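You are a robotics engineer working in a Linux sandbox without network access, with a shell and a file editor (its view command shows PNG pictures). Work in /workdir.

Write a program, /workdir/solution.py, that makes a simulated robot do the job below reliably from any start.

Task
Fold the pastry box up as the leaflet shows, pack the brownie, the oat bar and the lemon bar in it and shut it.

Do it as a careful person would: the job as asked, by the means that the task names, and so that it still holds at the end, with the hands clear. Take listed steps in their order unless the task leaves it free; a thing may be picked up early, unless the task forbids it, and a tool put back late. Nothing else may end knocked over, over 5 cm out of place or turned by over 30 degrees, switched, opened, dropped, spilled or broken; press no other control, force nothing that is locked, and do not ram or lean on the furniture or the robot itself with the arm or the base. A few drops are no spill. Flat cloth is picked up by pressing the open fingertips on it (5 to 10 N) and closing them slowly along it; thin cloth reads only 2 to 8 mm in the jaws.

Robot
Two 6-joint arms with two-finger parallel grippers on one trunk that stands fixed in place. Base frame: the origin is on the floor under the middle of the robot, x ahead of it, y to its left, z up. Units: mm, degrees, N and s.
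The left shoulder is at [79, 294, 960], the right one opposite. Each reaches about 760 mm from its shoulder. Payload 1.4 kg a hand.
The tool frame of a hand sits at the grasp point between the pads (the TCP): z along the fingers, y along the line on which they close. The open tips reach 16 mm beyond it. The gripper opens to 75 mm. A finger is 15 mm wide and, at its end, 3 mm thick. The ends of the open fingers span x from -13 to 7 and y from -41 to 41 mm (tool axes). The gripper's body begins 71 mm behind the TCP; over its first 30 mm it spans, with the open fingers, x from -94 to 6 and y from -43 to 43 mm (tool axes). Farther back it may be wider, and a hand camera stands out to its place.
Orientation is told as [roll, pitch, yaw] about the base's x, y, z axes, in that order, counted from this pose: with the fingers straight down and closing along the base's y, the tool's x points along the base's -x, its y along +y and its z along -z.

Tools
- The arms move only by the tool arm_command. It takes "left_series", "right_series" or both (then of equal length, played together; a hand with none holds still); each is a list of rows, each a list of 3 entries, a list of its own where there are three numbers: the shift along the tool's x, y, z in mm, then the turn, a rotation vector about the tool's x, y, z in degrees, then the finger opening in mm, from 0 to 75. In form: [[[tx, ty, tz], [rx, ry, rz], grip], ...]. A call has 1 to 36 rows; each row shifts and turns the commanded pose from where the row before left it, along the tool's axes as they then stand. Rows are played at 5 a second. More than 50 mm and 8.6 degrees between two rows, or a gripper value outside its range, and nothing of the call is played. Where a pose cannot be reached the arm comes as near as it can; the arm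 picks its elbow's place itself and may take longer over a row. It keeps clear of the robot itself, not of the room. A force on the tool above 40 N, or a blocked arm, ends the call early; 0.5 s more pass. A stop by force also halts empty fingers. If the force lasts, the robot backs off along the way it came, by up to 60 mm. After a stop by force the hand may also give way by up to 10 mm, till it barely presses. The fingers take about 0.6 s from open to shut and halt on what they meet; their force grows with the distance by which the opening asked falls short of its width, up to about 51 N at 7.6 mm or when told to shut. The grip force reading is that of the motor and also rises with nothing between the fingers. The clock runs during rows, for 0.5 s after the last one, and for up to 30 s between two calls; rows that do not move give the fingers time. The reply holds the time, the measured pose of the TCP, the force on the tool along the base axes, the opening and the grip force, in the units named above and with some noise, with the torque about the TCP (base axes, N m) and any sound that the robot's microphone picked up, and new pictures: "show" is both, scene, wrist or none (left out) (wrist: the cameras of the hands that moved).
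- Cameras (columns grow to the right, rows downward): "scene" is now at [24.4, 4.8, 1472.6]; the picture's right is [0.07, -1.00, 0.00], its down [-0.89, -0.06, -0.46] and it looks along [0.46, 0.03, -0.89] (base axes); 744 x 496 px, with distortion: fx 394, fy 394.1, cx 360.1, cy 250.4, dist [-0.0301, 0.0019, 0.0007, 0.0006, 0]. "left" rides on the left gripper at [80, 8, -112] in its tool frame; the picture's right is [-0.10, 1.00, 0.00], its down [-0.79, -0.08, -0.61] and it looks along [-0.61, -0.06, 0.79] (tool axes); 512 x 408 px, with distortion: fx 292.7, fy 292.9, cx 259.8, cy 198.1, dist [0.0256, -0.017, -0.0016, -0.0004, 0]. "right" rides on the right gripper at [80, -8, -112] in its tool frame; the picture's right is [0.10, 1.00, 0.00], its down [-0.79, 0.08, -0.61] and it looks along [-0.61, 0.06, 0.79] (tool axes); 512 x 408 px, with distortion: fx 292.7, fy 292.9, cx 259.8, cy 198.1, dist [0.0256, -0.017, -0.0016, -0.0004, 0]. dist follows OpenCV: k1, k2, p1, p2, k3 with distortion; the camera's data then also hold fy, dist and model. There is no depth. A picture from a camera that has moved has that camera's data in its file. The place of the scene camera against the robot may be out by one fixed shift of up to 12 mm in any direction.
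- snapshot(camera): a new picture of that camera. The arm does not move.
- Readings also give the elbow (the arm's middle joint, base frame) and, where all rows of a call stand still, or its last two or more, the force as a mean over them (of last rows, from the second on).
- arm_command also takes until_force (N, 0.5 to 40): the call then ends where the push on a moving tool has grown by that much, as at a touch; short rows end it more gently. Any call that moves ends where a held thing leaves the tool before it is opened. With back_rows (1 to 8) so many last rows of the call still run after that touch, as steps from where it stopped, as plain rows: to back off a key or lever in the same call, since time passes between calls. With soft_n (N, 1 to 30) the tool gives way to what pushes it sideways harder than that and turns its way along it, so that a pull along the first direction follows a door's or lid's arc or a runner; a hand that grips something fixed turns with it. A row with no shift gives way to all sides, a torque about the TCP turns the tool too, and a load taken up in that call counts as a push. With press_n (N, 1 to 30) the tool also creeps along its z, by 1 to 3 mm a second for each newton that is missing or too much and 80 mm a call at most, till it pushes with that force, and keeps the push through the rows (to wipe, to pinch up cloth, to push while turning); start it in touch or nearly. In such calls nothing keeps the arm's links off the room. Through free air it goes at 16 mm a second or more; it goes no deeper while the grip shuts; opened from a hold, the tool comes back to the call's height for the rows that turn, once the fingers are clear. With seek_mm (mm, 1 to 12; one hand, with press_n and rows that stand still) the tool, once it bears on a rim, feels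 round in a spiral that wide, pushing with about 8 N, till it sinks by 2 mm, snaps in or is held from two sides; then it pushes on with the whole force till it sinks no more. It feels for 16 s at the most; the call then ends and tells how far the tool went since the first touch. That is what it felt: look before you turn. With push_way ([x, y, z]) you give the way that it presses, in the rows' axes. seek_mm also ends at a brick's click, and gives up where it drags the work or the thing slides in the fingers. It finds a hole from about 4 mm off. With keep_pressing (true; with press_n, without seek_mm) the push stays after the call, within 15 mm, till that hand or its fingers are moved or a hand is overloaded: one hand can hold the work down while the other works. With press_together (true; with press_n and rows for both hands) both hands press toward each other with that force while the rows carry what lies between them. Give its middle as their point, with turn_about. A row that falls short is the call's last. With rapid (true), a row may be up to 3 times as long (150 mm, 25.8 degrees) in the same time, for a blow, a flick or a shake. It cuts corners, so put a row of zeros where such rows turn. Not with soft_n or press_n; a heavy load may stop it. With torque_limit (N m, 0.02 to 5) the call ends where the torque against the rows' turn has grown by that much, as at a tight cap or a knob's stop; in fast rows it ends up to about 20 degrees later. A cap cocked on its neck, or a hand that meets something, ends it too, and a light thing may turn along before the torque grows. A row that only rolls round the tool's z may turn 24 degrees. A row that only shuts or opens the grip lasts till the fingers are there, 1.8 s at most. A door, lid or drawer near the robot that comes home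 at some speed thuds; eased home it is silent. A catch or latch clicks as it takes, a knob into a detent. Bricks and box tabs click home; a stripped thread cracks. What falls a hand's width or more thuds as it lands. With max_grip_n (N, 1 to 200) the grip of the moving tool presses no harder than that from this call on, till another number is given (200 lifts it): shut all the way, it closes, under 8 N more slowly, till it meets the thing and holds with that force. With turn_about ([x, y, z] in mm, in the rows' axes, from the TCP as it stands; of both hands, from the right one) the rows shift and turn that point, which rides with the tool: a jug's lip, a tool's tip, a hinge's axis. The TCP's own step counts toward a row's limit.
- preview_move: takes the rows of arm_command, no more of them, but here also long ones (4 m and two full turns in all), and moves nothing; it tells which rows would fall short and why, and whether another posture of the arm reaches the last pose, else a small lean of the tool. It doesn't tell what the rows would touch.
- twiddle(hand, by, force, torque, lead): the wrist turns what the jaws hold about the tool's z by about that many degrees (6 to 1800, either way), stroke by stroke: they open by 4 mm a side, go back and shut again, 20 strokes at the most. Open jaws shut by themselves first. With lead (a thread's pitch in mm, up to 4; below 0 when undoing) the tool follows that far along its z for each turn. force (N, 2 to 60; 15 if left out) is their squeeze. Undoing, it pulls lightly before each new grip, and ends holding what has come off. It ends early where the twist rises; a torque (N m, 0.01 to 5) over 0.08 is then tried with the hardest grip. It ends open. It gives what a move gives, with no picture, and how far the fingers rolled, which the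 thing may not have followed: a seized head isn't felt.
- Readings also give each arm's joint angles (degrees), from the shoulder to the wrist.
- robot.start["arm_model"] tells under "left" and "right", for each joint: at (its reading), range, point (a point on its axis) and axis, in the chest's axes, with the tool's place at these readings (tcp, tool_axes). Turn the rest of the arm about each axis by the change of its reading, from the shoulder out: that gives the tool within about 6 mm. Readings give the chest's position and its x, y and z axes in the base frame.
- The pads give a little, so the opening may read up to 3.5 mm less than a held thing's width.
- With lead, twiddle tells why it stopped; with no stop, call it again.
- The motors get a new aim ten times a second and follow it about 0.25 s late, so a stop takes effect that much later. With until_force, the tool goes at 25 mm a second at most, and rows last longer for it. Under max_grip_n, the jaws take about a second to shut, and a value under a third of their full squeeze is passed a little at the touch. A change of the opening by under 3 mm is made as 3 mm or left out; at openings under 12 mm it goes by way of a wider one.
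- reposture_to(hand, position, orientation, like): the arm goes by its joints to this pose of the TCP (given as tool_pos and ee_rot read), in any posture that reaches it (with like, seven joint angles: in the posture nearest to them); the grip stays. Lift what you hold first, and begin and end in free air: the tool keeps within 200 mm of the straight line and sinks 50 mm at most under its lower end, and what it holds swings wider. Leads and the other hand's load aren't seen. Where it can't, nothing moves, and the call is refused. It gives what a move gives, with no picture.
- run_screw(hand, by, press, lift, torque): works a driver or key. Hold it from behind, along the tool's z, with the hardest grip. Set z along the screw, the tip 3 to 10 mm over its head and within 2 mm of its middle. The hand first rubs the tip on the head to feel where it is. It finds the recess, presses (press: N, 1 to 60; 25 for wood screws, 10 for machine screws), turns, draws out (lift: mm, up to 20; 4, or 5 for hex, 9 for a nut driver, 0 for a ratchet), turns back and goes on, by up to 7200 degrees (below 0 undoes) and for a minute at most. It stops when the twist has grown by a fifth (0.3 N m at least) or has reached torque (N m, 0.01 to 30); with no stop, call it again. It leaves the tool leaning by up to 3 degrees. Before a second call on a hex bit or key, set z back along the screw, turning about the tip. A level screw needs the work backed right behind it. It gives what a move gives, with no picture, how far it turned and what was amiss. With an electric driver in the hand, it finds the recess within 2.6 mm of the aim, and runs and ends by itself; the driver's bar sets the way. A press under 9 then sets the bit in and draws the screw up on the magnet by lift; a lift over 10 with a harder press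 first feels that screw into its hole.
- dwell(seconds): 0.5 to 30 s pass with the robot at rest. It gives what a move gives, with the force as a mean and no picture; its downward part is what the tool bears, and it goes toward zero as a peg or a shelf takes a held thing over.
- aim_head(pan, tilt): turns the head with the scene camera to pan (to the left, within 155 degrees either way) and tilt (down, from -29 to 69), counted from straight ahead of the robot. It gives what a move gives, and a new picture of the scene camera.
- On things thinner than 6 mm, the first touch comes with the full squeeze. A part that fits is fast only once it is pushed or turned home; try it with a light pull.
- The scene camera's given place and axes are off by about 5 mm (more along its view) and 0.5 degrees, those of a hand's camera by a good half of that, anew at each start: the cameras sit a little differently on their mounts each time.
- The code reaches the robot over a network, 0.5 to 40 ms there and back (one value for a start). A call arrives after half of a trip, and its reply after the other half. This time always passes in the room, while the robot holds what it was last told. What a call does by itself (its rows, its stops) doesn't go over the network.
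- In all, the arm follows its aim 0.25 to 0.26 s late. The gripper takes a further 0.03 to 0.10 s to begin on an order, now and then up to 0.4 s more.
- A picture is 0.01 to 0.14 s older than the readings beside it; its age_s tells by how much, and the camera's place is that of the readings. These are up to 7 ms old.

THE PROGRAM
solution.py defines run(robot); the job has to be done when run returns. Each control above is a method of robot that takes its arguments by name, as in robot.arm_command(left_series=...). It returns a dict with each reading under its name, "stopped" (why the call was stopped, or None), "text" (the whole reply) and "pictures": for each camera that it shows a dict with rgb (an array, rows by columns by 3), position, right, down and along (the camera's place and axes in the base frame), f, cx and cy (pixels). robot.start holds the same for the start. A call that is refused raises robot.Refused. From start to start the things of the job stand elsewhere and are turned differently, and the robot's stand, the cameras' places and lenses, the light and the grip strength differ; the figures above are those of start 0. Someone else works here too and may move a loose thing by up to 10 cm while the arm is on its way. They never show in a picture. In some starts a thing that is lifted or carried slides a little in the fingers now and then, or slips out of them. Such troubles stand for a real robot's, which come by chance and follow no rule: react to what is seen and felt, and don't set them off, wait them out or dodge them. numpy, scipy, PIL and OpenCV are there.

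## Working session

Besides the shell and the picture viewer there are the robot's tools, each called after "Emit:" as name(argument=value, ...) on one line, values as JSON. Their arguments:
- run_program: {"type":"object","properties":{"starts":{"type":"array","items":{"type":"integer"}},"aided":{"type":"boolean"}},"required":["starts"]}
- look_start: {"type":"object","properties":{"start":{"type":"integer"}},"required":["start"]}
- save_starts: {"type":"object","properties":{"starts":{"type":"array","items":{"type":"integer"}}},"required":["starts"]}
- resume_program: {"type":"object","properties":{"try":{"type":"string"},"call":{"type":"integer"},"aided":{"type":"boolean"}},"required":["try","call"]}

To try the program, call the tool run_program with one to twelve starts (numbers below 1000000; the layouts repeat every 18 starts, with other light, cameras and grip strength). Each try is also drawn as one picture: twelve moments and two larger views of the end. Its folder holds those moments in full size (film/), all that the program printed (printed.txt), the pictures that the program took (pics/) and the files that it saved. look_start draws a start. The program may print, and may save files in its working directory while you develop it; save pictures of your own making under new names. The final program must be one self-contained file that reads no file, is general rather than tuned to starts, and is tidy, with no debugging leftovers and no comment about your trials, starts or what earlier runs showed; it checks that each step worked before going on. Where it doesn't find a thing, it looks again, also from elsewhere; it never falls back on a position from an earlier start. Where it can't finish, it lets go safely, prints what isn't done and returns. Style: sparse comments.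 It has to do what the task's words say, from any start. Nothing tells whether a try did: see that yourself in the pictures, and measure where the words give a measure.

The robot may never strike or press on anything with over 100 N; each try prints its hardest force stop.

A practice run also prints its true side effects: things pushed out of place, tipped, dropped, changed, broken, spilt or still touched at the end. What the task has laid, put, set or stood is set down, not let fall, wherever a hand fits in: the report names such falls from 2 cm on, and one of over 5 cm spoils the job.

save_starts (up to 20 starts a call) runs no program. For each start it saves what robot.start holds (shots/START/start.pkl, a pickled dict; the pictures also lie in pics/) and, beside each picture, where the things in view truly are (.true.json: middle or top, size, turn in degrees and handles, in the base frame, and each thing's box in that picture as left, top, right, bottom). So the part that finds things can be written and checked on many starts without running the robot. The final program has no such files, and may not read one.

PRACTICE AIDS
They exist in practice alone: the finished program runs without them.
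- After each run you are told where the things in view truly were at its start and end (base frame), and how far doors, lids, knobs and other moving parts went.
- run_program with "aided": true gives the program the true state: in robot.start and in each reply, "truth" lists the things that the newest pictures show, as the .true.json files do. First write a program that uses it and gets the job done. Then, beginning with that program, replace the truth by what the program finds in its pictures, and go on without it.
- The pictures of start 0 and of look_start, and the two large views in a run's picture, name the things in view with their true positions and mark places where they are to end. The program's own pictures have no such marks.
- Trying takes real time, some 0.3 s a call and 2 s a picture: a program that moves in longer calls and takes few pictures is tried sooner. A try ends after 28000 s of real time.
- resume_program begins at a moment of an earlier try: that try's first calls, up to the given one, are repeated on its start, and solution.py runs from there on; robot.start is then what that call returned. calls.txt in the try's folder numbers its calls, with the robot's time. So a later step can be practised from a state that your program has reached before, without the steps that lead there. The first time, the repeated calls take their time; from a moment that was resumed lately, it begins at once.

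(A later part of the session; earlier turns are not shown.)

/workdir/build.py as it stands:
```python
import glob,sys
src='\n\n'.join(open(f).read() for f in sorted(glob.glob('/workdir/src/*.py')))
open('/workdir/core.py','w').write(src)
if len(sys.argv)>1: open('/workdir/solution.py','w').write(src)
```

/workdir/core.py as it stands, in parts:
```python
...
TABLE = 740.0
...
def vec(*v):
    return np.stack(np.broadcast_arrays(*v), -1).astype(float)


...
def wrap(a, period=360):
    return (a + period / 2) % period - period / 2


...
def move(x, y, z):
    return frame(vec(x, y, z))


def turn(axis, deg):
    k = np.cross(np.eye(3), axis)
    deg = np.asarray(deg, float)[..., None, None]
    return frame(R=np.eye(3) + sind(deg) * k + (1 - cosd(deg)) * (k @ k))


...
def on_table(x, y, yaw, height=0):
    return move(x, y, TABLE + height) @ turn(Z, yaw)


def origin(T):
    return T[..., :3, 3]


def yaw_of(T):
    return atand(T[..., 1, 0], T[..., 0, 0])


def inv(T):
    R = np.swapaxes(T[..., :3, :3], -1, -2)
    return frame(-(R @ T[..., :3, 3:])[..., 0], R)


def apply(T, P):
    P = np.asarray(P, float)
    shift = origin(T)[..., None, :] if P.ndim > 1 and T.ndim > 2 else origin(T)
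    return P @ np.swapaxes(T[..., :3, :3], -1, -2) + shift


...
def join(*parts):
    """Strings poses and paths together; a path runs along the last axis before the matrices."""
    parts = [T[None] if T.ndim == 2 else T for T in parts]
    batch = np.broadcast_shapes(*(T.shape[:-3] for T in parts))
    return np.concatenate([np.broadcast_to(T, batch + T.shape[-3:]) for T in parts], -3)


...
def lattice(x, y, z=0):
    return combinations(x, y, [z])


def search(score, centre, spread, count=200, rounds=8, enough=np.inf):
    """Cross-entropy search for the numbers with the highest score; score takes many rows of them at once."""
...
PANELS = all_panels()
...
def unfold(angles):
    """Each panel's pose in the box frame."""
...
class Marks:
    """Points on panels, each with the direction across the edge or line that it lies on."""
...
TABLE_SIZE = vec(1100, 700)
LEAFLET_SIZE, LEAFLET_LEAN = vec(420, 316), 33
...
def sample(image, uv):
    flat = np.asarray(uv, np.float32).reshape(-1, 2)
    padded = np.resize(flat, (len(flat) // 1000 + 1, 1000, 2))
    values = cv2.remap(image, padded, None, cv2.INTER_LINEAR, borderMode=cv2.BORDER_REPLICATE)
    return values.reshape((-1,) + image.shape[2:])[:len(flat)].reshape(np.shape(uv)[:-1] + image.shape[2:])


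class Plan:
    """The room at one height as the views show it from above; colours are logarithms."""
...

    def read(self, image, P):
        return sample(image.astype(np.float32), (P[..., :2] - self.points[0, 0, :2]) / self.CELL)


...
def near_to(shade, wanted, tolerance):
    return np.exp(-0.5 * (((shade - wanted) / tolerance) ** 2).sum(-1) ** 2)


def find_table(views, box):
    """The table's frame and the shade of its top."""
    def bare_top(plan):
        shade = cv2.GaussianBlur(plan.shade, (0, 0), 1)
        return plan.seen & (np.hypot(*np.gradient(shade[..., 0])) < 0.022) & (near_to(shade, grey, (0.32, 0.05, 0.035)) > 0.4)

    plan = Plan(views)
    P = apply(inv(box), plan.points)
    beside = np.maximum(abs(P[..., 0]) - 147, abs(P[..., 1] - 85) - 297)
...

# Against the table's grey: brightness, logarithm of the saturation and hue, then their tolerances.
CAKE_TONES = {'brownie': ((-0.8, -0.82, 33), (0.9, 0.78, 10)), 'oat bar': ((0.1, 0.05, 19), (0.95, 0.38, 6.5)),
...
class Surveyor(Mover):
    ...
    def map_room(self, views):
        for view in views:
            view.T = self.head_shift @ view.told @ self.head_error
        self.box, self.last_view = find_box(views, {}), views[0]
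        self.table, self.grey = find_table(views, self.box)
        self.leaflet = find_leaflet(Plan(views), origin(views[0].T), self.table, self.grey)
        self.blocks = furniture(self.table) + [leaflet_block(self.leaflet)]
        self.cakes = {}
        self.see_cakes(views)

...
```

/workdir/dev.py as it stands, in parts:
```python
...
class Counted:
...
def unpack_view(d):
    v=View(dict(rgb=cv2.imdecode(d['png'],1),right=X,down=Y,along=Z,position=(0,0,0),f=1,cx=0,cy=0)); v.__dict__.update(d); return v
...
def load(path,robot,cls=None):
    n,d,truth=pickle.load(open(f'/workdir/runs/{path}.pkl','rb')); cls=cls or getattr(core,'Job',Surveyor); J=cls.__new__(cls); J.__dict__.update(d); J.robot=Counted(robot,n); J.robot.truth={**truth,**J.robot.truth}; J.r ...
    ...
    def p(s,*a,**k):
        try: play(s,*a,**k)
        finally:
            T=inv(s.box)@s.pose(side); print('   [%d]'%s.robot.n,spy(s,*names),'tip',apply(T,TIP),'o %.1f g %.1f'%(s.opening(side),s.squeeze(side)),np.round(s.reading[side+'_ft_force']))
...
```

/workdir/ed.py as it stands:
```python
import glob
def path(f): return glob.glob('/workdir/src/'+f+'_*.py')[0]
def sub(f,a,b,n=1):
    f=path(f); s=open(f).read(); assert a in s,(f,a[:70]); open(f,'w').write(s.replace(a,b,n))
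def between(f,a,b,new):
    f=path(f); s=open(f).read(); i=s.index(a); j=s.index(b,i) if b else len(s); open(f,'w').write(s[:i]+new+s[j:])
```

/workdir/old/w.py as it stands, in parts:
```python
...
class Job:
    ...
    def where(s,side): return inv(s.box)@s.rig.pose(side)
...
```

View /workdir/v/tab.png

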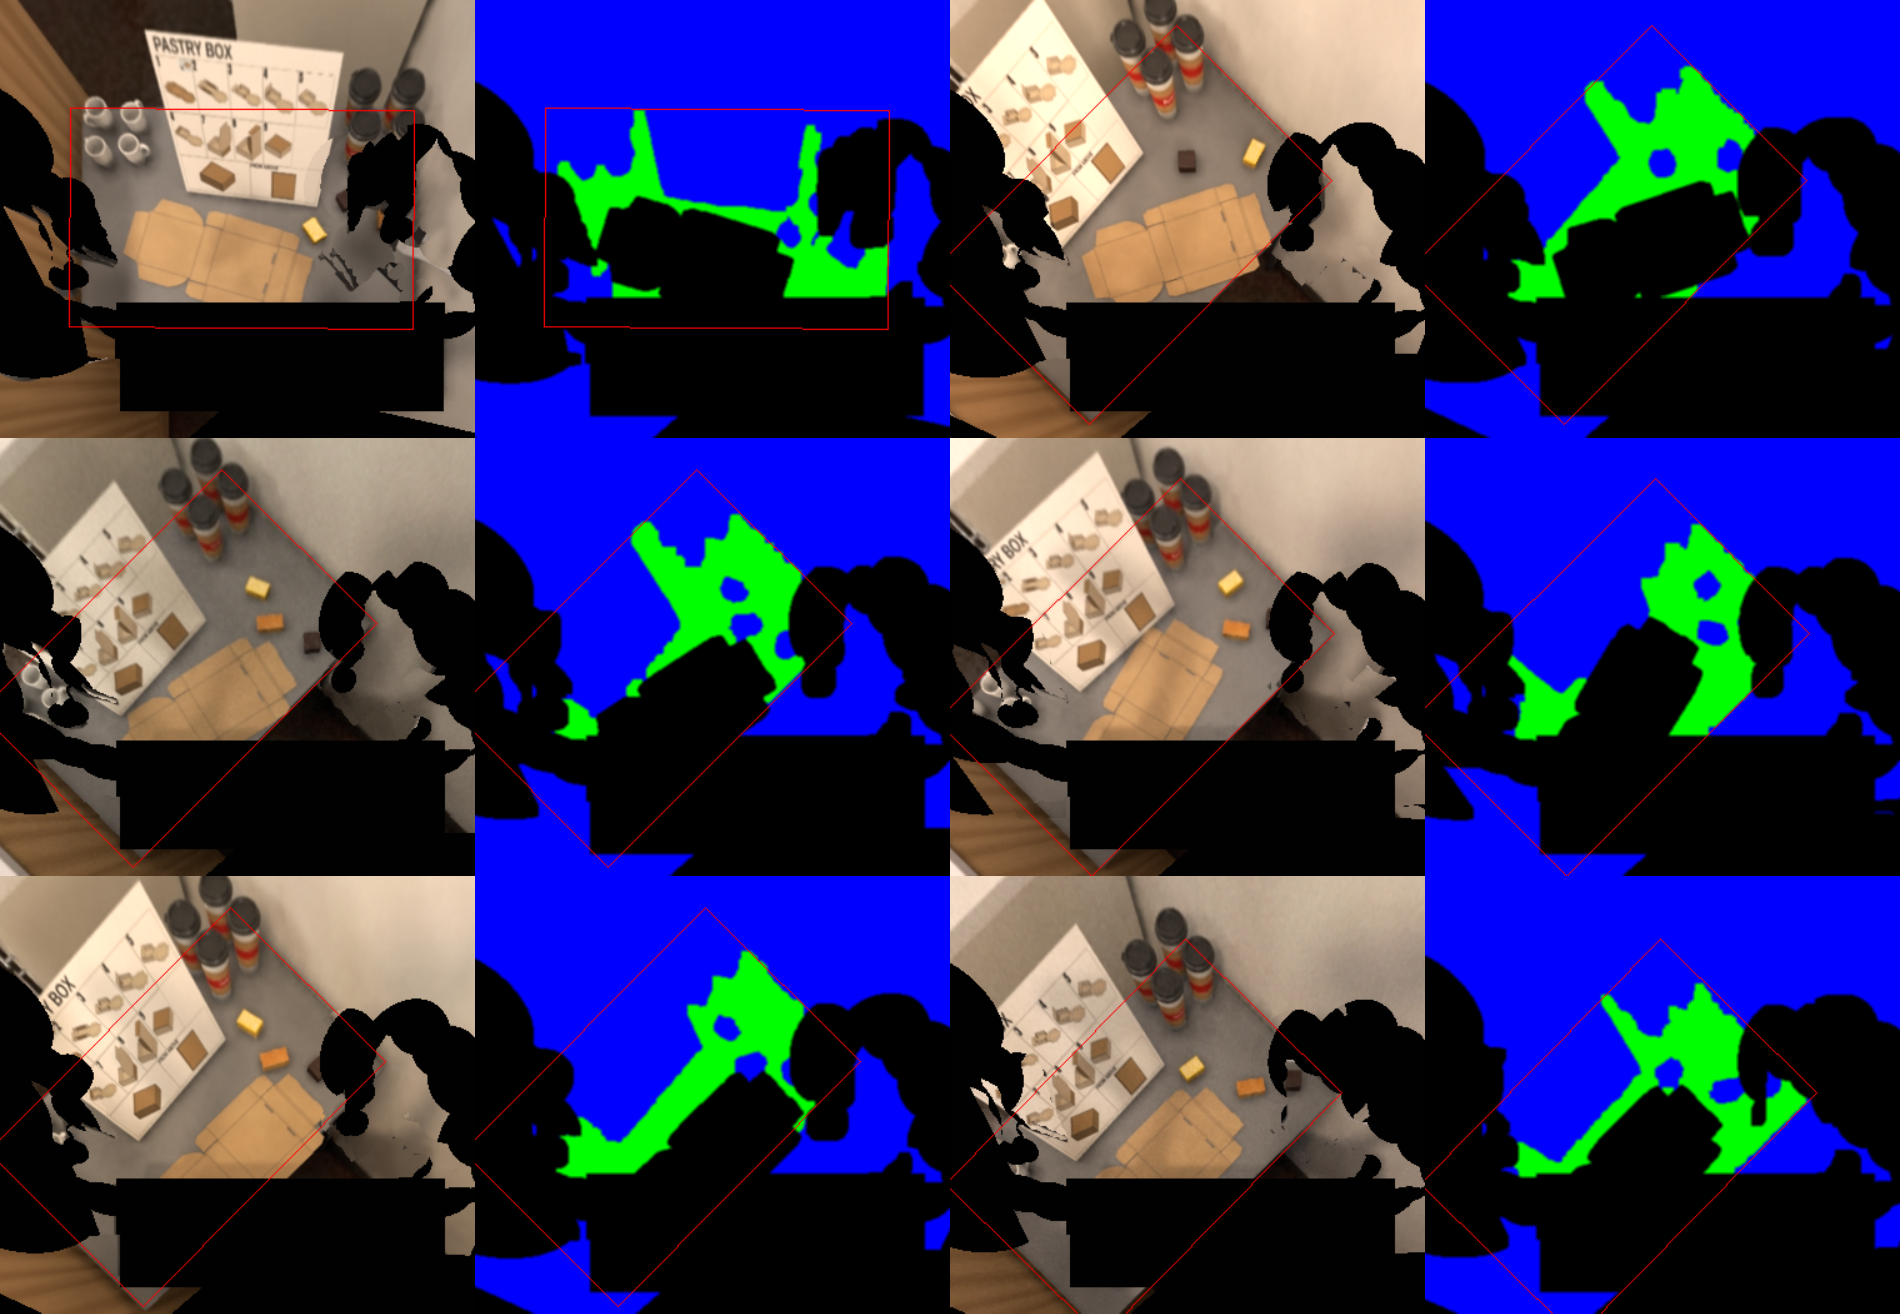

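```bash
cd /workdir && cat > e1.py <<'E'
from ed import *
between('e','def find_table','# Against the table','''def table_masks(views, plan, box):
    """Where the plan shows the blank, the bare table and something else; also the shade of the table."""
    def bare_top(single):
        shade = cv2.GaussianBlur(single.shade, (0, 0), 1)
        return single.seen & (np.hypot(*np.gradient(shade[..., 0])) < 0.022) & (near_to(shade, grey, (0.32, 0.05, 0.035)) > 0.4)

    blank = np.zeros(plan.seen.shape, np.uint8)
    for name, T in unfold({}).items():
        cv2.fillPoly(blank, [plan.cells(apply(box @ T, PANELS[name].outline)).round().astype(np.int32)], 1)
    beside = cv2.distanceTransform(1 - blank, cv2.DIST_L2, 3) * plan.CELL
    close = plan.seen & (beside > 8) & (beside < 60)
    ring = plan.shade[close]
    grey = ring[near_to(ring[::5, None], ring[::5], (0.15, 0.03, 0.02)).sum(1).argmax() * 5]
    even = np.any([bare_top(Plan([view])) for view in views], 0)
    _, parts = cv2.connectedComponents(cv2.erode(even.astype(np.uint8), None), connectivity=4)
    top = cv2.dilate((np.isin(parts, parts[close]) & (parts > 0)).astype(np.float32), None, iterations=3)
    known = cv2.erode(plan.seen.astype(np.float32), None, iterations=4) * (beside > 10)
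    return blank, cv2.blur(top * known, (3, 3)), cv2.blur(known * (1 - top), (3, 3)), grey


def find_room(views, box):
    """The table's frame, the frame at the middle of the leaflet's foot, and the shade of the table."""
    plan, eye = Plan(views), origin(views[0].T)
    blank, top, other, grey = table_masks(views, plan, box)
    light, tint, _ = np.moveaxis(plan.shade - grey, -1, 0)
    white = np.where(plan.seen, np.clip((light - 0.25) / 0.2, 0, 1) * (tint < 0.2) - 0.5, 0)
    cover = np.maximum(top, blank) - other * (1 + 3 * (light < -0.7) * (tint > 0.08))
    w, d = TABLE_SIZE
    corners = np.array([(-w / 2, 0), (w / 2, 0), (w / 2, d), (-w / 2, d)])
    rim = Marks([('base', a, b) for a, b in zip(corners, np.roll(corners, -1, 0))], 25).local[..., :3]
    area = lattice(np.arange(-w / 2 + 25, w / 2, 50), np.arange(25, d, 50))
    face = lattice(np.arange(-236, 237, 8), np.arange(-28, 150, 8))
    depth = np.minimum(LEAFLET_SIZE[0] / 2 - abs(face[:, 0]), face[:, 1])

    def whiteness(foot, points):
        P = apply(foot @ turn(X, 90 - LEAFLET_LEAN), points)
        return plan.read(white, eye + (P - eye) * (TABLE - eye[2]) / (P[..., 2:] - eye[2]))

    def table_score(x, band=9):
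        T = on_table(*x.T)
        inner, outer = (apply(T, rim[:, 0] + s * band * rim[:, 1]) for s in (-1, 1))
        edges = plan.read(top, inner) * (plan.read(other, outer) - plan.read(top, outer))
        covered = plan.read(cover, apply(T, area)).clip(np.where(area[:, 1] < 360, -4, 0))
        leaflet = whiteness(T @ move(0, 445, 0), lattice(range(-200, 201, 50), range(20, 221, 50)))
        askew = np.minimum((wrap(x[:, 2], 45) / 4) ** 2, 1)  # the robot mostly stands square or diagonal to its table
        return edges.sum(1) + 0.3 * covered.sum(1) + 0.5 * leaflet.sum(1) - 15 * askew

    def foot(x):
        return table @ move(x[..., 0], x[..., 1], 0) @ turn(Z, x[..., 2])

    found = []
    for yaw in 3 * round(yaw_of(box) / 3) - 90 + np.arange(-33, 34, 3):
        x = apply(on_table(*origin(box)[:2], yaw), lattice(np.arange(-300, 300, 20), np.arange(-380, -40, 20)))
        x[:, 2] = yaw
        scores = table_score(x, 18)
        found.append((scores.max(), *x[scores.argmax()]))
    table = on_table(*search(table_score, max(found)[1:], (12, 12, 2), 150)[0])
    x, _ = search(lambda y: whiteness(foot(y), face[depth < 30]) @ np.sign(depth[depth < 30]), vec(0, 440, 0), (70, 45, 9), 400, 14)
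    return table, foot(x), grey


''')
sub('d','''    def read(self, image, P):
        return sample(image.astype(np.float32), (P[..., :2] - self.points[0, 0, :2]) / self.CELL)''','''    def cells(self, P):
        return (P[..., :2] - self.points[0, 0, :2]) / self.CELL

    def read(self, image, P):
        return sample(image.astype(np.float32), self.cells(P))''')
between('g',"        self.table, self.grey = find_table","        self.blocks = furniture","        self.table, self.leaflet, self.grey = find_room(views, self.box)\n")
E
python3 e1.py; python3 build.py
cat > t5.py <<'E'
from dev import *
import glob,sys
from multiprocessing import Pool
def one(p):
    V,box=pickle.load(open(p,'rb')); V=[unpack_view(v) for v in V]
    table,leaf,grey=find_room(V[int(sys.argv[1]):],box); b=inv(table)@box; L=inv(box)@leaf
    return int(p[:-4].split('start')[1])%18,p[5:-4].split('start')[1],yaw_of(table),*origin(b)[:2],*origin(L)[:2]
if __name__=='__main__':
    with Pool(2) as p: r=sorted(p.map(one,glob.glob('tabs/*.pkl')))
    for l in range(18): print(l,' | '.join('%s %.1f %.0f %.0f L %.0f %.0f'%x[1:] for x in r if x[0]==l))
E
python3 t5.py 0; python3 t5.py 1 | cut -c1-100; grep -v -E "aim|sure|follow" runs/110_start199/full.txt | cut -c1-140 | sed -n 1,200p | grep -E "carry|TROUBLE|slide|place|cake lemon" | head -30
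```

```text
0 0 -45.5 52 183 L 273 151 | 18 -46.9 53 178 L 275 150 | 36 -45.2 48 186 L 275 152
1 199 -90.3 11 192 L 216 41 | 37 -89.5 13 200 L 214 41
2 2 -44.5 106 153 L 290 -26 | 38 -45.1 126 146 L 290 -30
3 201 -45.6 89 168 L 195 226 | 21 -44.8 87 174 L 193 226 | 3 -45.7 89 175 L 195 226
4 22 -46.2 49 151 L 200 120 | 4 -45.4 39 170 L 198 123 | 40 -44.6 36 166 L 202 123
5 203 -45.1 -3 232 L 198 -24 | 23 -44.9 2 233 L 198 -24 | 5 -45.9 3 227 L 200 -25
6 204 -44.8 -2 293 L 174 12 | 42 -45.1 6 293 L 175 13
7 25 -89.8 29 193 L 229 129 | 43 -89.4 29 195 L 233 128
8 206 -46.0 59 220 L 224 39
9 207 -46.1 98 119 L 286 62 | 27 -46.4 107 112 L 283 57 | 9 -45.1 95 117 L 293 52
10 208 -46.2 54 185 L 283 34
11 209 -45.4 28 134 L 262 22 | 29 -45.6 20 140 L 269 23 | 47 -43.4 22 148 L 266 26 | 65 -45.8 24 139 L 265 24
12 210 -45.4 16 275 L 169 -56 | 30 -45.0 31 257 L 170 -56
13 31 -44.9 45 172 L 297 -86 | 49 -44.8 51 171 L 295 -86
14 212 -45.2 31 210 L 192 -44
15 15 -90.0 37 127 L 301 -33 | 33 -90.2 31 129 L 307 -34
16 16 -45.5 130 156 L 221 273 | 214 -45.0 119 160 L 215 265
17 215 -45.8 66 214 L 184 73
0 0 -45.4 54 183 L 273 151 | 18 -46.9 53 178 L 275 150 | 36 -45.2 48 186 L 275 152
1 199 -90.4 11 192 L 216 41 | 37 -89.5 15 199 L 213 41
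2 2 -44.5 107 153 L 290 -26 | 38 -45.1 126 146 L 289 -30
3 201 -44.9 86 166 L 195 226 | 21 -44.6 89 175 L 193 226 | 3 -45.8 89 175 L 195 226
4 22 -46.2 46 152 L 201 119 | 4 -45.4 39 170 L 198 123 | 40 -44.4 35 165 L 202 123
5 203 -45.9 2 227 L 199 -24 | 23 -44.9 2 234 L 198 -24 | 5 -45.6 4 227 L 200 -25
6 204 -44.9 -2 293 L 174 12 | 42 -45.1 5 293 L 175 14
7 25 -89.8 31 192 L 230 129 | 43 -89.6 30 196 L 232 128
8 206 -44.4 45 233 L 224 39
9 207 -44.8 91 109 L 287 62 | 27 -44.8 98 106 L 283 57 | 9 -45.1 95 144 L 294 53
10 208 -46.1 56 185 L 283 34
11 209 -44.5 26 135 L 261 22 | 29 -45.5 19 140 L 270 23 | 47 -43.5 23 147 L 266 26 | 65 -45.8 25 139
12 210 -45.6 12 277 L 169 -59 | 30 -45.0 34 256 L 170 -56
13 31 -45.3 49 169 L 297 -86 | 49 -44.0 50 173 L 295 -86
14 212 -45.0 28 210 L 192 -44
15 15 -89.9 35 128 L 301 -33 | 33 -90.1 25 128 L 301 -34
16 16 -45.5 131 157 L 219 274 | 214 -44.8 118 158 L 215 264
17 215 -44.6 66 216 L 184 73
[6] cake lemon bar (334.9 50.8 0 y9.1) 0.0 1.0 true [ 442. -108.] 35.0
[8] cake lemon bar (350.8 50.1 0 y9.9) 0.0 1.0 true [ 442. -108.] 35.0
[30] cake lemon bar (448.3 107.8 0 y15.4) 0.0 1.0 true [ 442. -108.] 35.0
[52] cake lemon bar (356.8 55.1 0 y9.2) 0.0 1.0 true [ 442. -108.] 35.0
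[53] cake lemon bar (459.0 -106.7 0 y35.4) 0.9 1.0 true [ 442. -108.] 35.0
[58] carry lemon bar left (459.0 -106.7 0 y35.4) (369.5 -196.2 0 y-69.2) [-18.4  -1.3   9. ] 55.0
[76] carry lemon bar right (369.5 -196.2 0 y-69.2) (302.3 -161.0 0 y140.8) [11.  -0.   4.5] 0.0
[94] carry lemon bar left (302.3 -161.0 0 y140.8) (168.5 517.0 0 y-39.2) [ 6.8 -0.   4.5] 12.0
[111] place 2 18 11.3 7 (261.1 217.8 0 y58.0)
[111] carry lemon bar left (168.5 517.0 0 y-39.2) (183.8 611.7 0 y-129.2) [ 2.6 -0.   4.5] 24.0
[114] carry lemon bar left (161.2 508.1 0 y37.0) (302.3 -161.0 0 y-159.2) [-11.    0.    4.5] 0.0
[118] carry lemon bar left (168.3 516.5 0 y-41.2) (183.8 611.7 0 y-129.2) [ 2.6 -0.   4.5] 24.0
[120] carry lemon bar left (160.7 507.0 0 y25.5) (302.3 -161.0 0 y-159.2) [-11.    0.    4.5] 0.0
[124] TROUBLE cannot get hold of the lemon bar
[125] place 2 18 10.4 3 (277.6 243.1 0 y65.0)
[125] carry lemon bar left (168.8 518.6 0 y-38.2) (267.1 -228.3 0 y80.8) [ 2.6 -0.   4.5] 24.0
[129] carry lemon bar left (159.7 516.0 0 y-63.9) (267.1 -228.3 0 y80.8) [ 2.6 -0.   4.5] 24.0
[133] carry lemon bar left (157.7 509.0 0 y-135.3) (302.3 -161.0 0 y20.8) [11.  -0.   4.5] 0.0
[137] TROUBLE the lemon bar has been moved
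[138] cake lemon bar (182.1 510.1 0 y65.5) 0.1 0.4 true [155. 512.] -39.0
[139] cake lemon bar (177.6 506.7 0 y57.5) 0.1 0.4 true [155. 512.] -39.0
[140] cake lemon bar (185.9 512.9 0 y73.9) 0.1 0.4 true [155. 512.] -39.0
[141] cake lemon bar (168.2 505.8 0 y-32.7) 0.0 0.1 true [155. 512.] -39.0
[142] cake lemon bar (492.3 -329.4 0 y-0.9) 0.3 1.0 true [155. 512.] -39.0
[143] cake lemon bar (180.2 509.2 0 y60.7) 0.1 0.4 true [155. 512.] -39.0
[144] TROUBLE cannot find the lemon bar
[145] cake lemon bar (172.9 500.2 0 y58.5) 0.1 0.4 true [155. 512.] -39.0
[146] cake lemon bar (172.5 499.7 0 y59.3) 0.1 0.4 true [155. 512.] -39.0
[147] cake lemon bar (182.9 513.5 0 y65.3) 0.1 0.4 true [155. 512.] -39.0
[148] cake lemon bar (168.2 505.4 0 y-30.5) 0.0 0.1 true [155. 512.] -39.0
```

```bash
cd /workdir && sed -n '/^class Planner/,$p' src/i_plan.py
```

```text
class Planner(Carrier):
    """Picks hands, options and the box's place for the steps, and moves the box there."""
    doing = None

    def rate(self, step, boxes, breadth=1):
        """For each place of the box: the margin of the best choice, its cost, hand and option, and the helper's option."""
        each, choices, places = np.arange(len(boxes)), [], boxes[:, None, None]
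        P = apply(boxes, step.swept)
        room = np.min([CHEST.distance(P).min(-1) - 4, self.room_gap(P, 0) - 8, self.inland(apply(boxes, step.bearing)) - 15], 0)
        for side, costs in zip(SIDE, step.cost + self.whim((2, len(step.cost)))):
            margins = self.margin(side, places @ step.poses, step.openings, places, step.shape, step.touch).min(-1)
            margins = np.minimum(margins, room.clip(None, ROOMY)[:, None])
            for option in np.argsort(costs - margins - 50 * (margins > 0))[:, :breadth if step.helper else 1].T:
                margin, cost, hold = margins[each, option], costs[option], np.zeros(len(boxes), int)
                live = margin > 0
                if step.helper and live.any():
                    busy = self.hands[side].spheres(boxes[live, None] @ step.poses[option[live]], step.openings)
                    gap, hold[live] = self.rate_helper(OTHER[side], step.helper, boxes[live], busy)
                    margin[live], cost[live] = np.minimum(margin[live], gap), cost[live] + step.helper.cost[hold[live]]
                choices.append((margin, cost, np.full(len(boxes), side), option, hold))
        best = np.argmax([margin - cost + 50 * (margin > 0) for margin, cost, *_ in choices], 0)
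        return [np.array(column)[best, each] for column in zip(*choices)]

    def rate_helper(self, side, helper, boxes, busy):
        """For each box, the margin of the helper's best option while the other arm takes up the busy spheres, and that option."""
        T = helper.poses(side, boxes)
        margin = self.margin(side, T, helper.opening, boxes[:, None, None], helper.shape, helper.touch).min(-1)
        if isinstance(helper, WallGrip):
            margin = np.minimum(margin, self.arm_margin(side, helper.hover(boxes)) + 3)
        i, j = np.nonzero(margin > 0)
        S = self.hands[side].spheres(T[i, j], helper.opening)
        for k in range(busy.shape[1]):
            margin[i, j] = np.minimum(margin[i, j], arm_gap(S[:, min(k, S.shape[1] - 1)], busy[i, k]) - ARMS_APART)
        best = (np.minimum(margin, ROOMY) - helper.cost - self.whim(len(helper.cost)) + 50 * (margin > 0)).argmax(1)
        return margin[np.arange(len(boxes)), best], best

    def can(self, step, least=1):
        return self.rate(step, self.box[None], 3)[0][0] > least

    def box_margin(self, boxes):
        """How well the box keeps on the table and clear of the other things."""
        P = apply(boxes, surface(self.angles))
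        inland = self.inland(apply(boxes, vec(0, (0, 80), 0))).min(-1)
        return np.min([self.room_gap(P, 0) - 8, self.cake_gap(P, 0) - 10, CHEST.distance(P).min(-1) - 12, inland - 35], 0)

    @contextlib.contextmanager
    def without_cakes(self):
        cakes, self.cakes = self.cakes, {}
        try:
            yield cakes
        finally:
            self.cakes = cakes

    def best_place(self, steps, shun):
        """The place for the box that suits the first step and as many of the next as may be, far from the cakes to shun."""
        rng = np.random.default_rng(1 + self.setbacks)
        boxes = join(self.box, on_table(*rng.uniform((230, -200, -25), (560, 260, 85), (6000, 3)).T))
        with self.without_cakes() as cakes:
            least = np.minimum(self.box_margin(boxes) + 8, ROOMY)
            P = apply(boxes, surface(self.angles, 60))
            liking = rng.uniform(0, 4, len(boxes)) + 6 * (np.arange(len(boxes)) == 0)
            liking -= (apart(self.box, boxes) * vec(1, 4)[:, None]).sum(0) / 150
            liking -= sum(3 * (cake_block(name, T).distance(P).min(-1) < 30) for name, T in cakes.items())
            liking += sum(norm(origin(boxes) - origin(cakes[name])) / 5 for name in shun) - 99 * bool(shun) * (np.arange(len(boxes)) == 0)
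            passed = 0
            for step in steps:
                order = np.argsort(-least - liking)[:(least > (8 if passed else 2)).sum()]
                margins = np.zeros(0)
                while len(margins) < len(order) and (margins > 15).sum() < (40 if step.helper else 300):
                    margins = np.r_[margins, self.rate(step, boxes[order[len(margins):len(margins) + 60]])[0]]
                if not (margins > (8 if passed else 3)).any():
                    break
                order, passed = order[:len(margins)], passed + 1
                boxes, least, liking = boxes[order], np.minimum(least[order], margins), liking[order]
        self.note('place', passed, len(steps), least.max(), (least > 8).sum(), boxes[(least + liking).argmax()])
        if not passed:
            raise Failed(f'found no place to fold the {steps[0].name}')
        return boxes[(least + liking).argmax()]

    def box_way(self, goal):
        """Poses for the box on its way to the goal, 5 mm apart."""
        def travel(d):
            return norm(d * (1, 1, 4))

        start = vec(*origin(self.box)[:2], yaw_of(self.box))
        end = vec(*origin(goal)[:2], start[2] + wrap(yaw_of(goal) - start[2]))
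        way, margins = self.find_way(start, end, lambda x: self.box_margin(on_table(*np.moveaxis(x, -1, 0))), travel, vec(40, 40, 10), least=-14)
        return join(self.box, on_table(*self.paced(way, margins, travel, 5).T))

    def elbow_room(self, step, box):
        """Points that the arms come low over when they do a step with the box there."""
        with self.without_cakes():
            _, _, (side,), (option,), (hold,) = self.rate(step, box[None], 3)
        S = self.hands[side].spheres(box @ step.poses[option], step.openings)
        if step.helper:
            S = np.vstack([S, self.hands[OTHER[side]].spheres(step.helper.poses(OTHER[side], box[None])[0, hold], step.helper.opening)])
        rims = S[..., None, :] + RADII[:, None, None] * vec((1, -1, 0, 0), (0, 0, 1, -1), 0)
        return footprint(rims[S[..., 2] - RADII < TABLE + 40])

    def clear_way(self, goal, reserved, cramped):
        """Parks the cakes that lie on the box's way and, if it is cramped, at the reserved points."""
        def in_way(name):
            block = cake_block(name, self.cakes[name])
            gaps = block.distance(way * (1, 1, 0) + TABLE * Z).min(-1)
            return gaps[0] < 18 or gaps.min() < min(14, gaps[-1] - 3) or cramped and block.distance(reserved).min(initial=99) < 15

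        with self.without_cakes():
            way = apply(self.box_way(goal)[::-4], surface(self.angles, 36))
        for _ in range(8):
            name = next(filter(in_way, self.nearest_first()), None)
            if name is None:
                return
            if not self.park(name, np.vstack([reserved, footprint(way)])):
                raise Failed(f'cannot reach the {name}')

    def slide(self, goal):
        """Drags the blank toward the goal with a fingertip of each hand, as far as they reach."""
        boxes = self.box_way(goal)[:45]
        flat = bare(self.angles, lattice((-125, -60, 0, 60, 125), (-190, -125, -60, 0, 60, 125, 190, 250, 310), CARD))
        while len(boxes) > 1:
            rows = np.linspace(0, len(boxes) - 1, 6)
            keys, lagging = boxes[rows.astype(int)], boxes[(0.7 * rows).astype(int)]  # the fingertips slip a little
            picks = []
            for side in SIDE:
                hand, P = self.hands[side], np.swapaxes(apply(keys, flat), 0, 1)[:, None]
                T = finger_on(side, P, SLANTS[:, None])
                pushing = hand.leaning(T, 12 * unit(np.gradient(P, axis=2) + 1e-9) - 13 * Z, TOE)
                margins = [self.margin(side, T, 0, at, self.angles) for at in (keys, lagging)] + [self.inland(apply(T, TOE)) - 10]
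                margin = np.minimum(np.min(margins + [self.arm_margin(side, pushing) + 4], 0).min(-1),
                                    self.margin(side, back_off(T[:, :, 0], 25), 0, self.box, self.angles, tips=True))
                margin = margin.clip(None, 22) - SLANTS[:, 0] / 12
                spot = np.flatnonzero(margin.max(1) > 2)
                slant = margin[spot].argmax(1)
                picks.append((flat[spot], SLANTS[slant], margin[spot, slant], hand.spheres(T[spot, slant], 0)))
            (a, _, room_a, arm_a), (b, _, room_b, arm_b) = picks
            if len(a) and len(b):
                room = np.minimum(np.minimum(room_a[:, None], room_b), arm_gap(arm_a[:, None], arm_b).min(-1) - ARMS_APART)
                score = room + np.minimum(norm(a[:, None] - b), 300) / 15 - 100 * (room < 2) + self.whim(room.shape)
                if score.max() > 0:
                    break
            boxes = boxes[:len(boxes) * 2 // 3]
        else:
            raise Failed('found no hold to slide the box by')
        paths = {}
        for side, (spots, slants, _, _), i in zip(SIDE, picks, np.unravel_index(score.argmax(), score.shape)):
            paths[side] = finger_on(side, apply(boxes, spots[i]), slants[i])
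        self.note('slide', len(boxes), boxes[-1], room.flat[score.argmax()])
        for side in SIDE:
            self.stand_aside(side, avoid=self.hands[OTHER[side]].spheres(paths[OTHER[side]][:1], 0))
        for side in SIDE:
            self.press(side, paths[side][0], 13)
        self.make_sure('right')
        self.box = boxes[-1]
        self.rub(paths)
        for side in SIDE:
            self.withdraw(side, 30)
        self.observe({name: 4 for name in SIDES if self.angles.get(name, 0) > 60})

    def rub(self, paths):
        """Takes pressing fingertips along their paths, pushing on as hard as it takes for them to keep up."""
        ways = {side: unit(np.gradient(apply(path, TOE), axis=0) + 1e-9) for side, path in paths.items()}
        push, last = dict.fromkeys(SIDE, 6.0), len(paths['left']) - 1
        for rows in np.array_split(np.arange(last + 1), last // 6 + 1) + [[last] * 3] * 4:
            for side in SIDE:
                borne = self.reading[side + '_ft_force'][2]
                paths[side] = up(0.15 * (borne - np.clip(borne, 11, 19))) @ paths[side]
            self.play({side: self.hands[side].leaning(paths[side][rows], push[side] * ways[side][rows] - 13 * Z, TOE) for side in SIDE})
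            lags = {side: (apply(paths[side][rows[-1]], TOE) - apply(self.pose(side), TOE)) @ ways[side][rows[-1]] for side in SIDE}
            push = {side: np.clip(push[side] + 0.22 * lags[side], 0, 14) for side in SIDE}
            if rows[-1] == last and max(lags.values()) < 2.5 or max(lags.values()) > 40:
                break
        self.note('rubbed', push, lags)
        ends = {side: move(*(apply(self.pose(side), TOE) - apply(path[rows[-1]], TOE))[:2] * (lags[side] > 8), 0) @ path[rows[-1]]
                for side, path in paths.items()}
        self.play({side: join(self.hands[side].leaning(T, -4 * Z, TOE), up(vec(0, 6)) @ T) for side, T in ends.items()})

    def drag(self, goal):
        """Drags the locked tray toward the goal by its front wall, as far as one hand reaches."""
        boxes, grip, best = self.box_way(goal), WallGrip(self.angles), []
        for side in SIDE:
            margin = self.margin(side, grip.poses(side, boxes)[:, :, 0], 16, boxes[:, None], self.angles, grip.touch)
            least = np.minimum(np.minimum.accumulate(margin), self.arm_margin(side, grip.hover(self.box)) + 3)
            count = (least > 3).sum(0)
            score = 5 * count + np.minimum(least[count - 1, np.arange(len(count))], 15) - grip.cost
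            best.append((score.max(), side, score.argmax(), count[score.argmax()]))
        _, side, option, count = max(best)
        if count < 2:
            raise Failed('found no hold to drag the box by')
        path = boxes[:count] @ grip.grips[option]
        self.note('drag', side, count, len(boxes), boxes[count - 1])
        self.stand_aside(OTHER[side], avoid=self.hands[side].spheres(path[::4], 16))
        grip.take(self, side, option)
        self.box, self.busy[side] = boxes[count - 1], None
        self.go(side, join(path, path[-1]))
        grip.leave(self, side)
        self.observe()

    def approach(self, side, T, opening, distance=30, check=True):
        """Flies a hand to a place behind T, makes sure that the box is still there, and goes in along the fingers."""
        self.fly(side, back_off(T, distance), opening)
        if check:
            self.make_sure(side)
            self.take_aim(side)
        self.busy[side] = None
        self.go(side, back_off(T, [d for d in (70, 55, 42, 30, 20, 13, 8, 4, 1.5, 0) if d < distance]))

    def press(self, side, T, force):
        self.approach(side, T, 0, 25, check=False)
        self.go(side, T, force=ramp(-force * Z, 5, 1), point=TOE)
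        if apply(self.pose(side), TOE)[2] > apply(T, TOE)[2] + 7:
            raise Failed('the fingertip met something on its way down')

    def place_for(self, steps, shun=()):
        """Moves the box until the first step can be done, and as many of the next as may be."""
        goal, before = self.best_place(steps, shun), np.inf
        for _ in range(8):
            distance, angle = apart(self.box, goal)
            stuck, before = distance + 4 * angle > before - 4, distance + 4 * angle
            there = distance < 20 and angle < 6 or stuck
            if there and self.calibrated_at is not None and max(apart(self.box, self.calibrated_at) * vec(1, 3)) > 80:
                self.calibrated_at = None
                with contextlib.suppress(Failed):
                    self.calibrate(5, 0)
            if there and self.can(steps[0]):
                return
            with self.without_cakes():
                cramped = there and self.can(steps[0])
            if cramped:
                goal, before = self.box, np.inf
            elif stuck:
                break
            self.clear_way(goal, self.elbow_room(steps[0], goal), cramped)
            if not cramped:
                (self.drag if locked(self.angles) else self.slide)(goal)
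        raise Failed('could not move the box into reach')

    def perform(self, step):
        (margin,), _, (side,), (option,), (hold,) = self.rate(step, self.box[None], 3)
        self.note(type(step).__name__, step.name, side, step.options[option], margin)
        other, self.doing = OTHER[side], step
        if step.helper:
            self.stand_aside(side, avoid=self.hands[other].spheres(step.helper.poses(other, self.box[None])[0, hold], 0))
            step.helper.take(self, other, hold)
        else:
            self.stand_aside(other, avoid=self.hands[side].spheres(self.box @ step.poses[option], step.openings))
        loose = step.do(self, side, *step.options[option])
        views = [self.look(side)]
        if other in self.busy:
            step.helper.leave(self, other)
        self.observe(loose, views, step.guesses)
        self.doing = None
        if not step.review(self.angles):
            raise Failed(f'the {step.name} did not stay')
```

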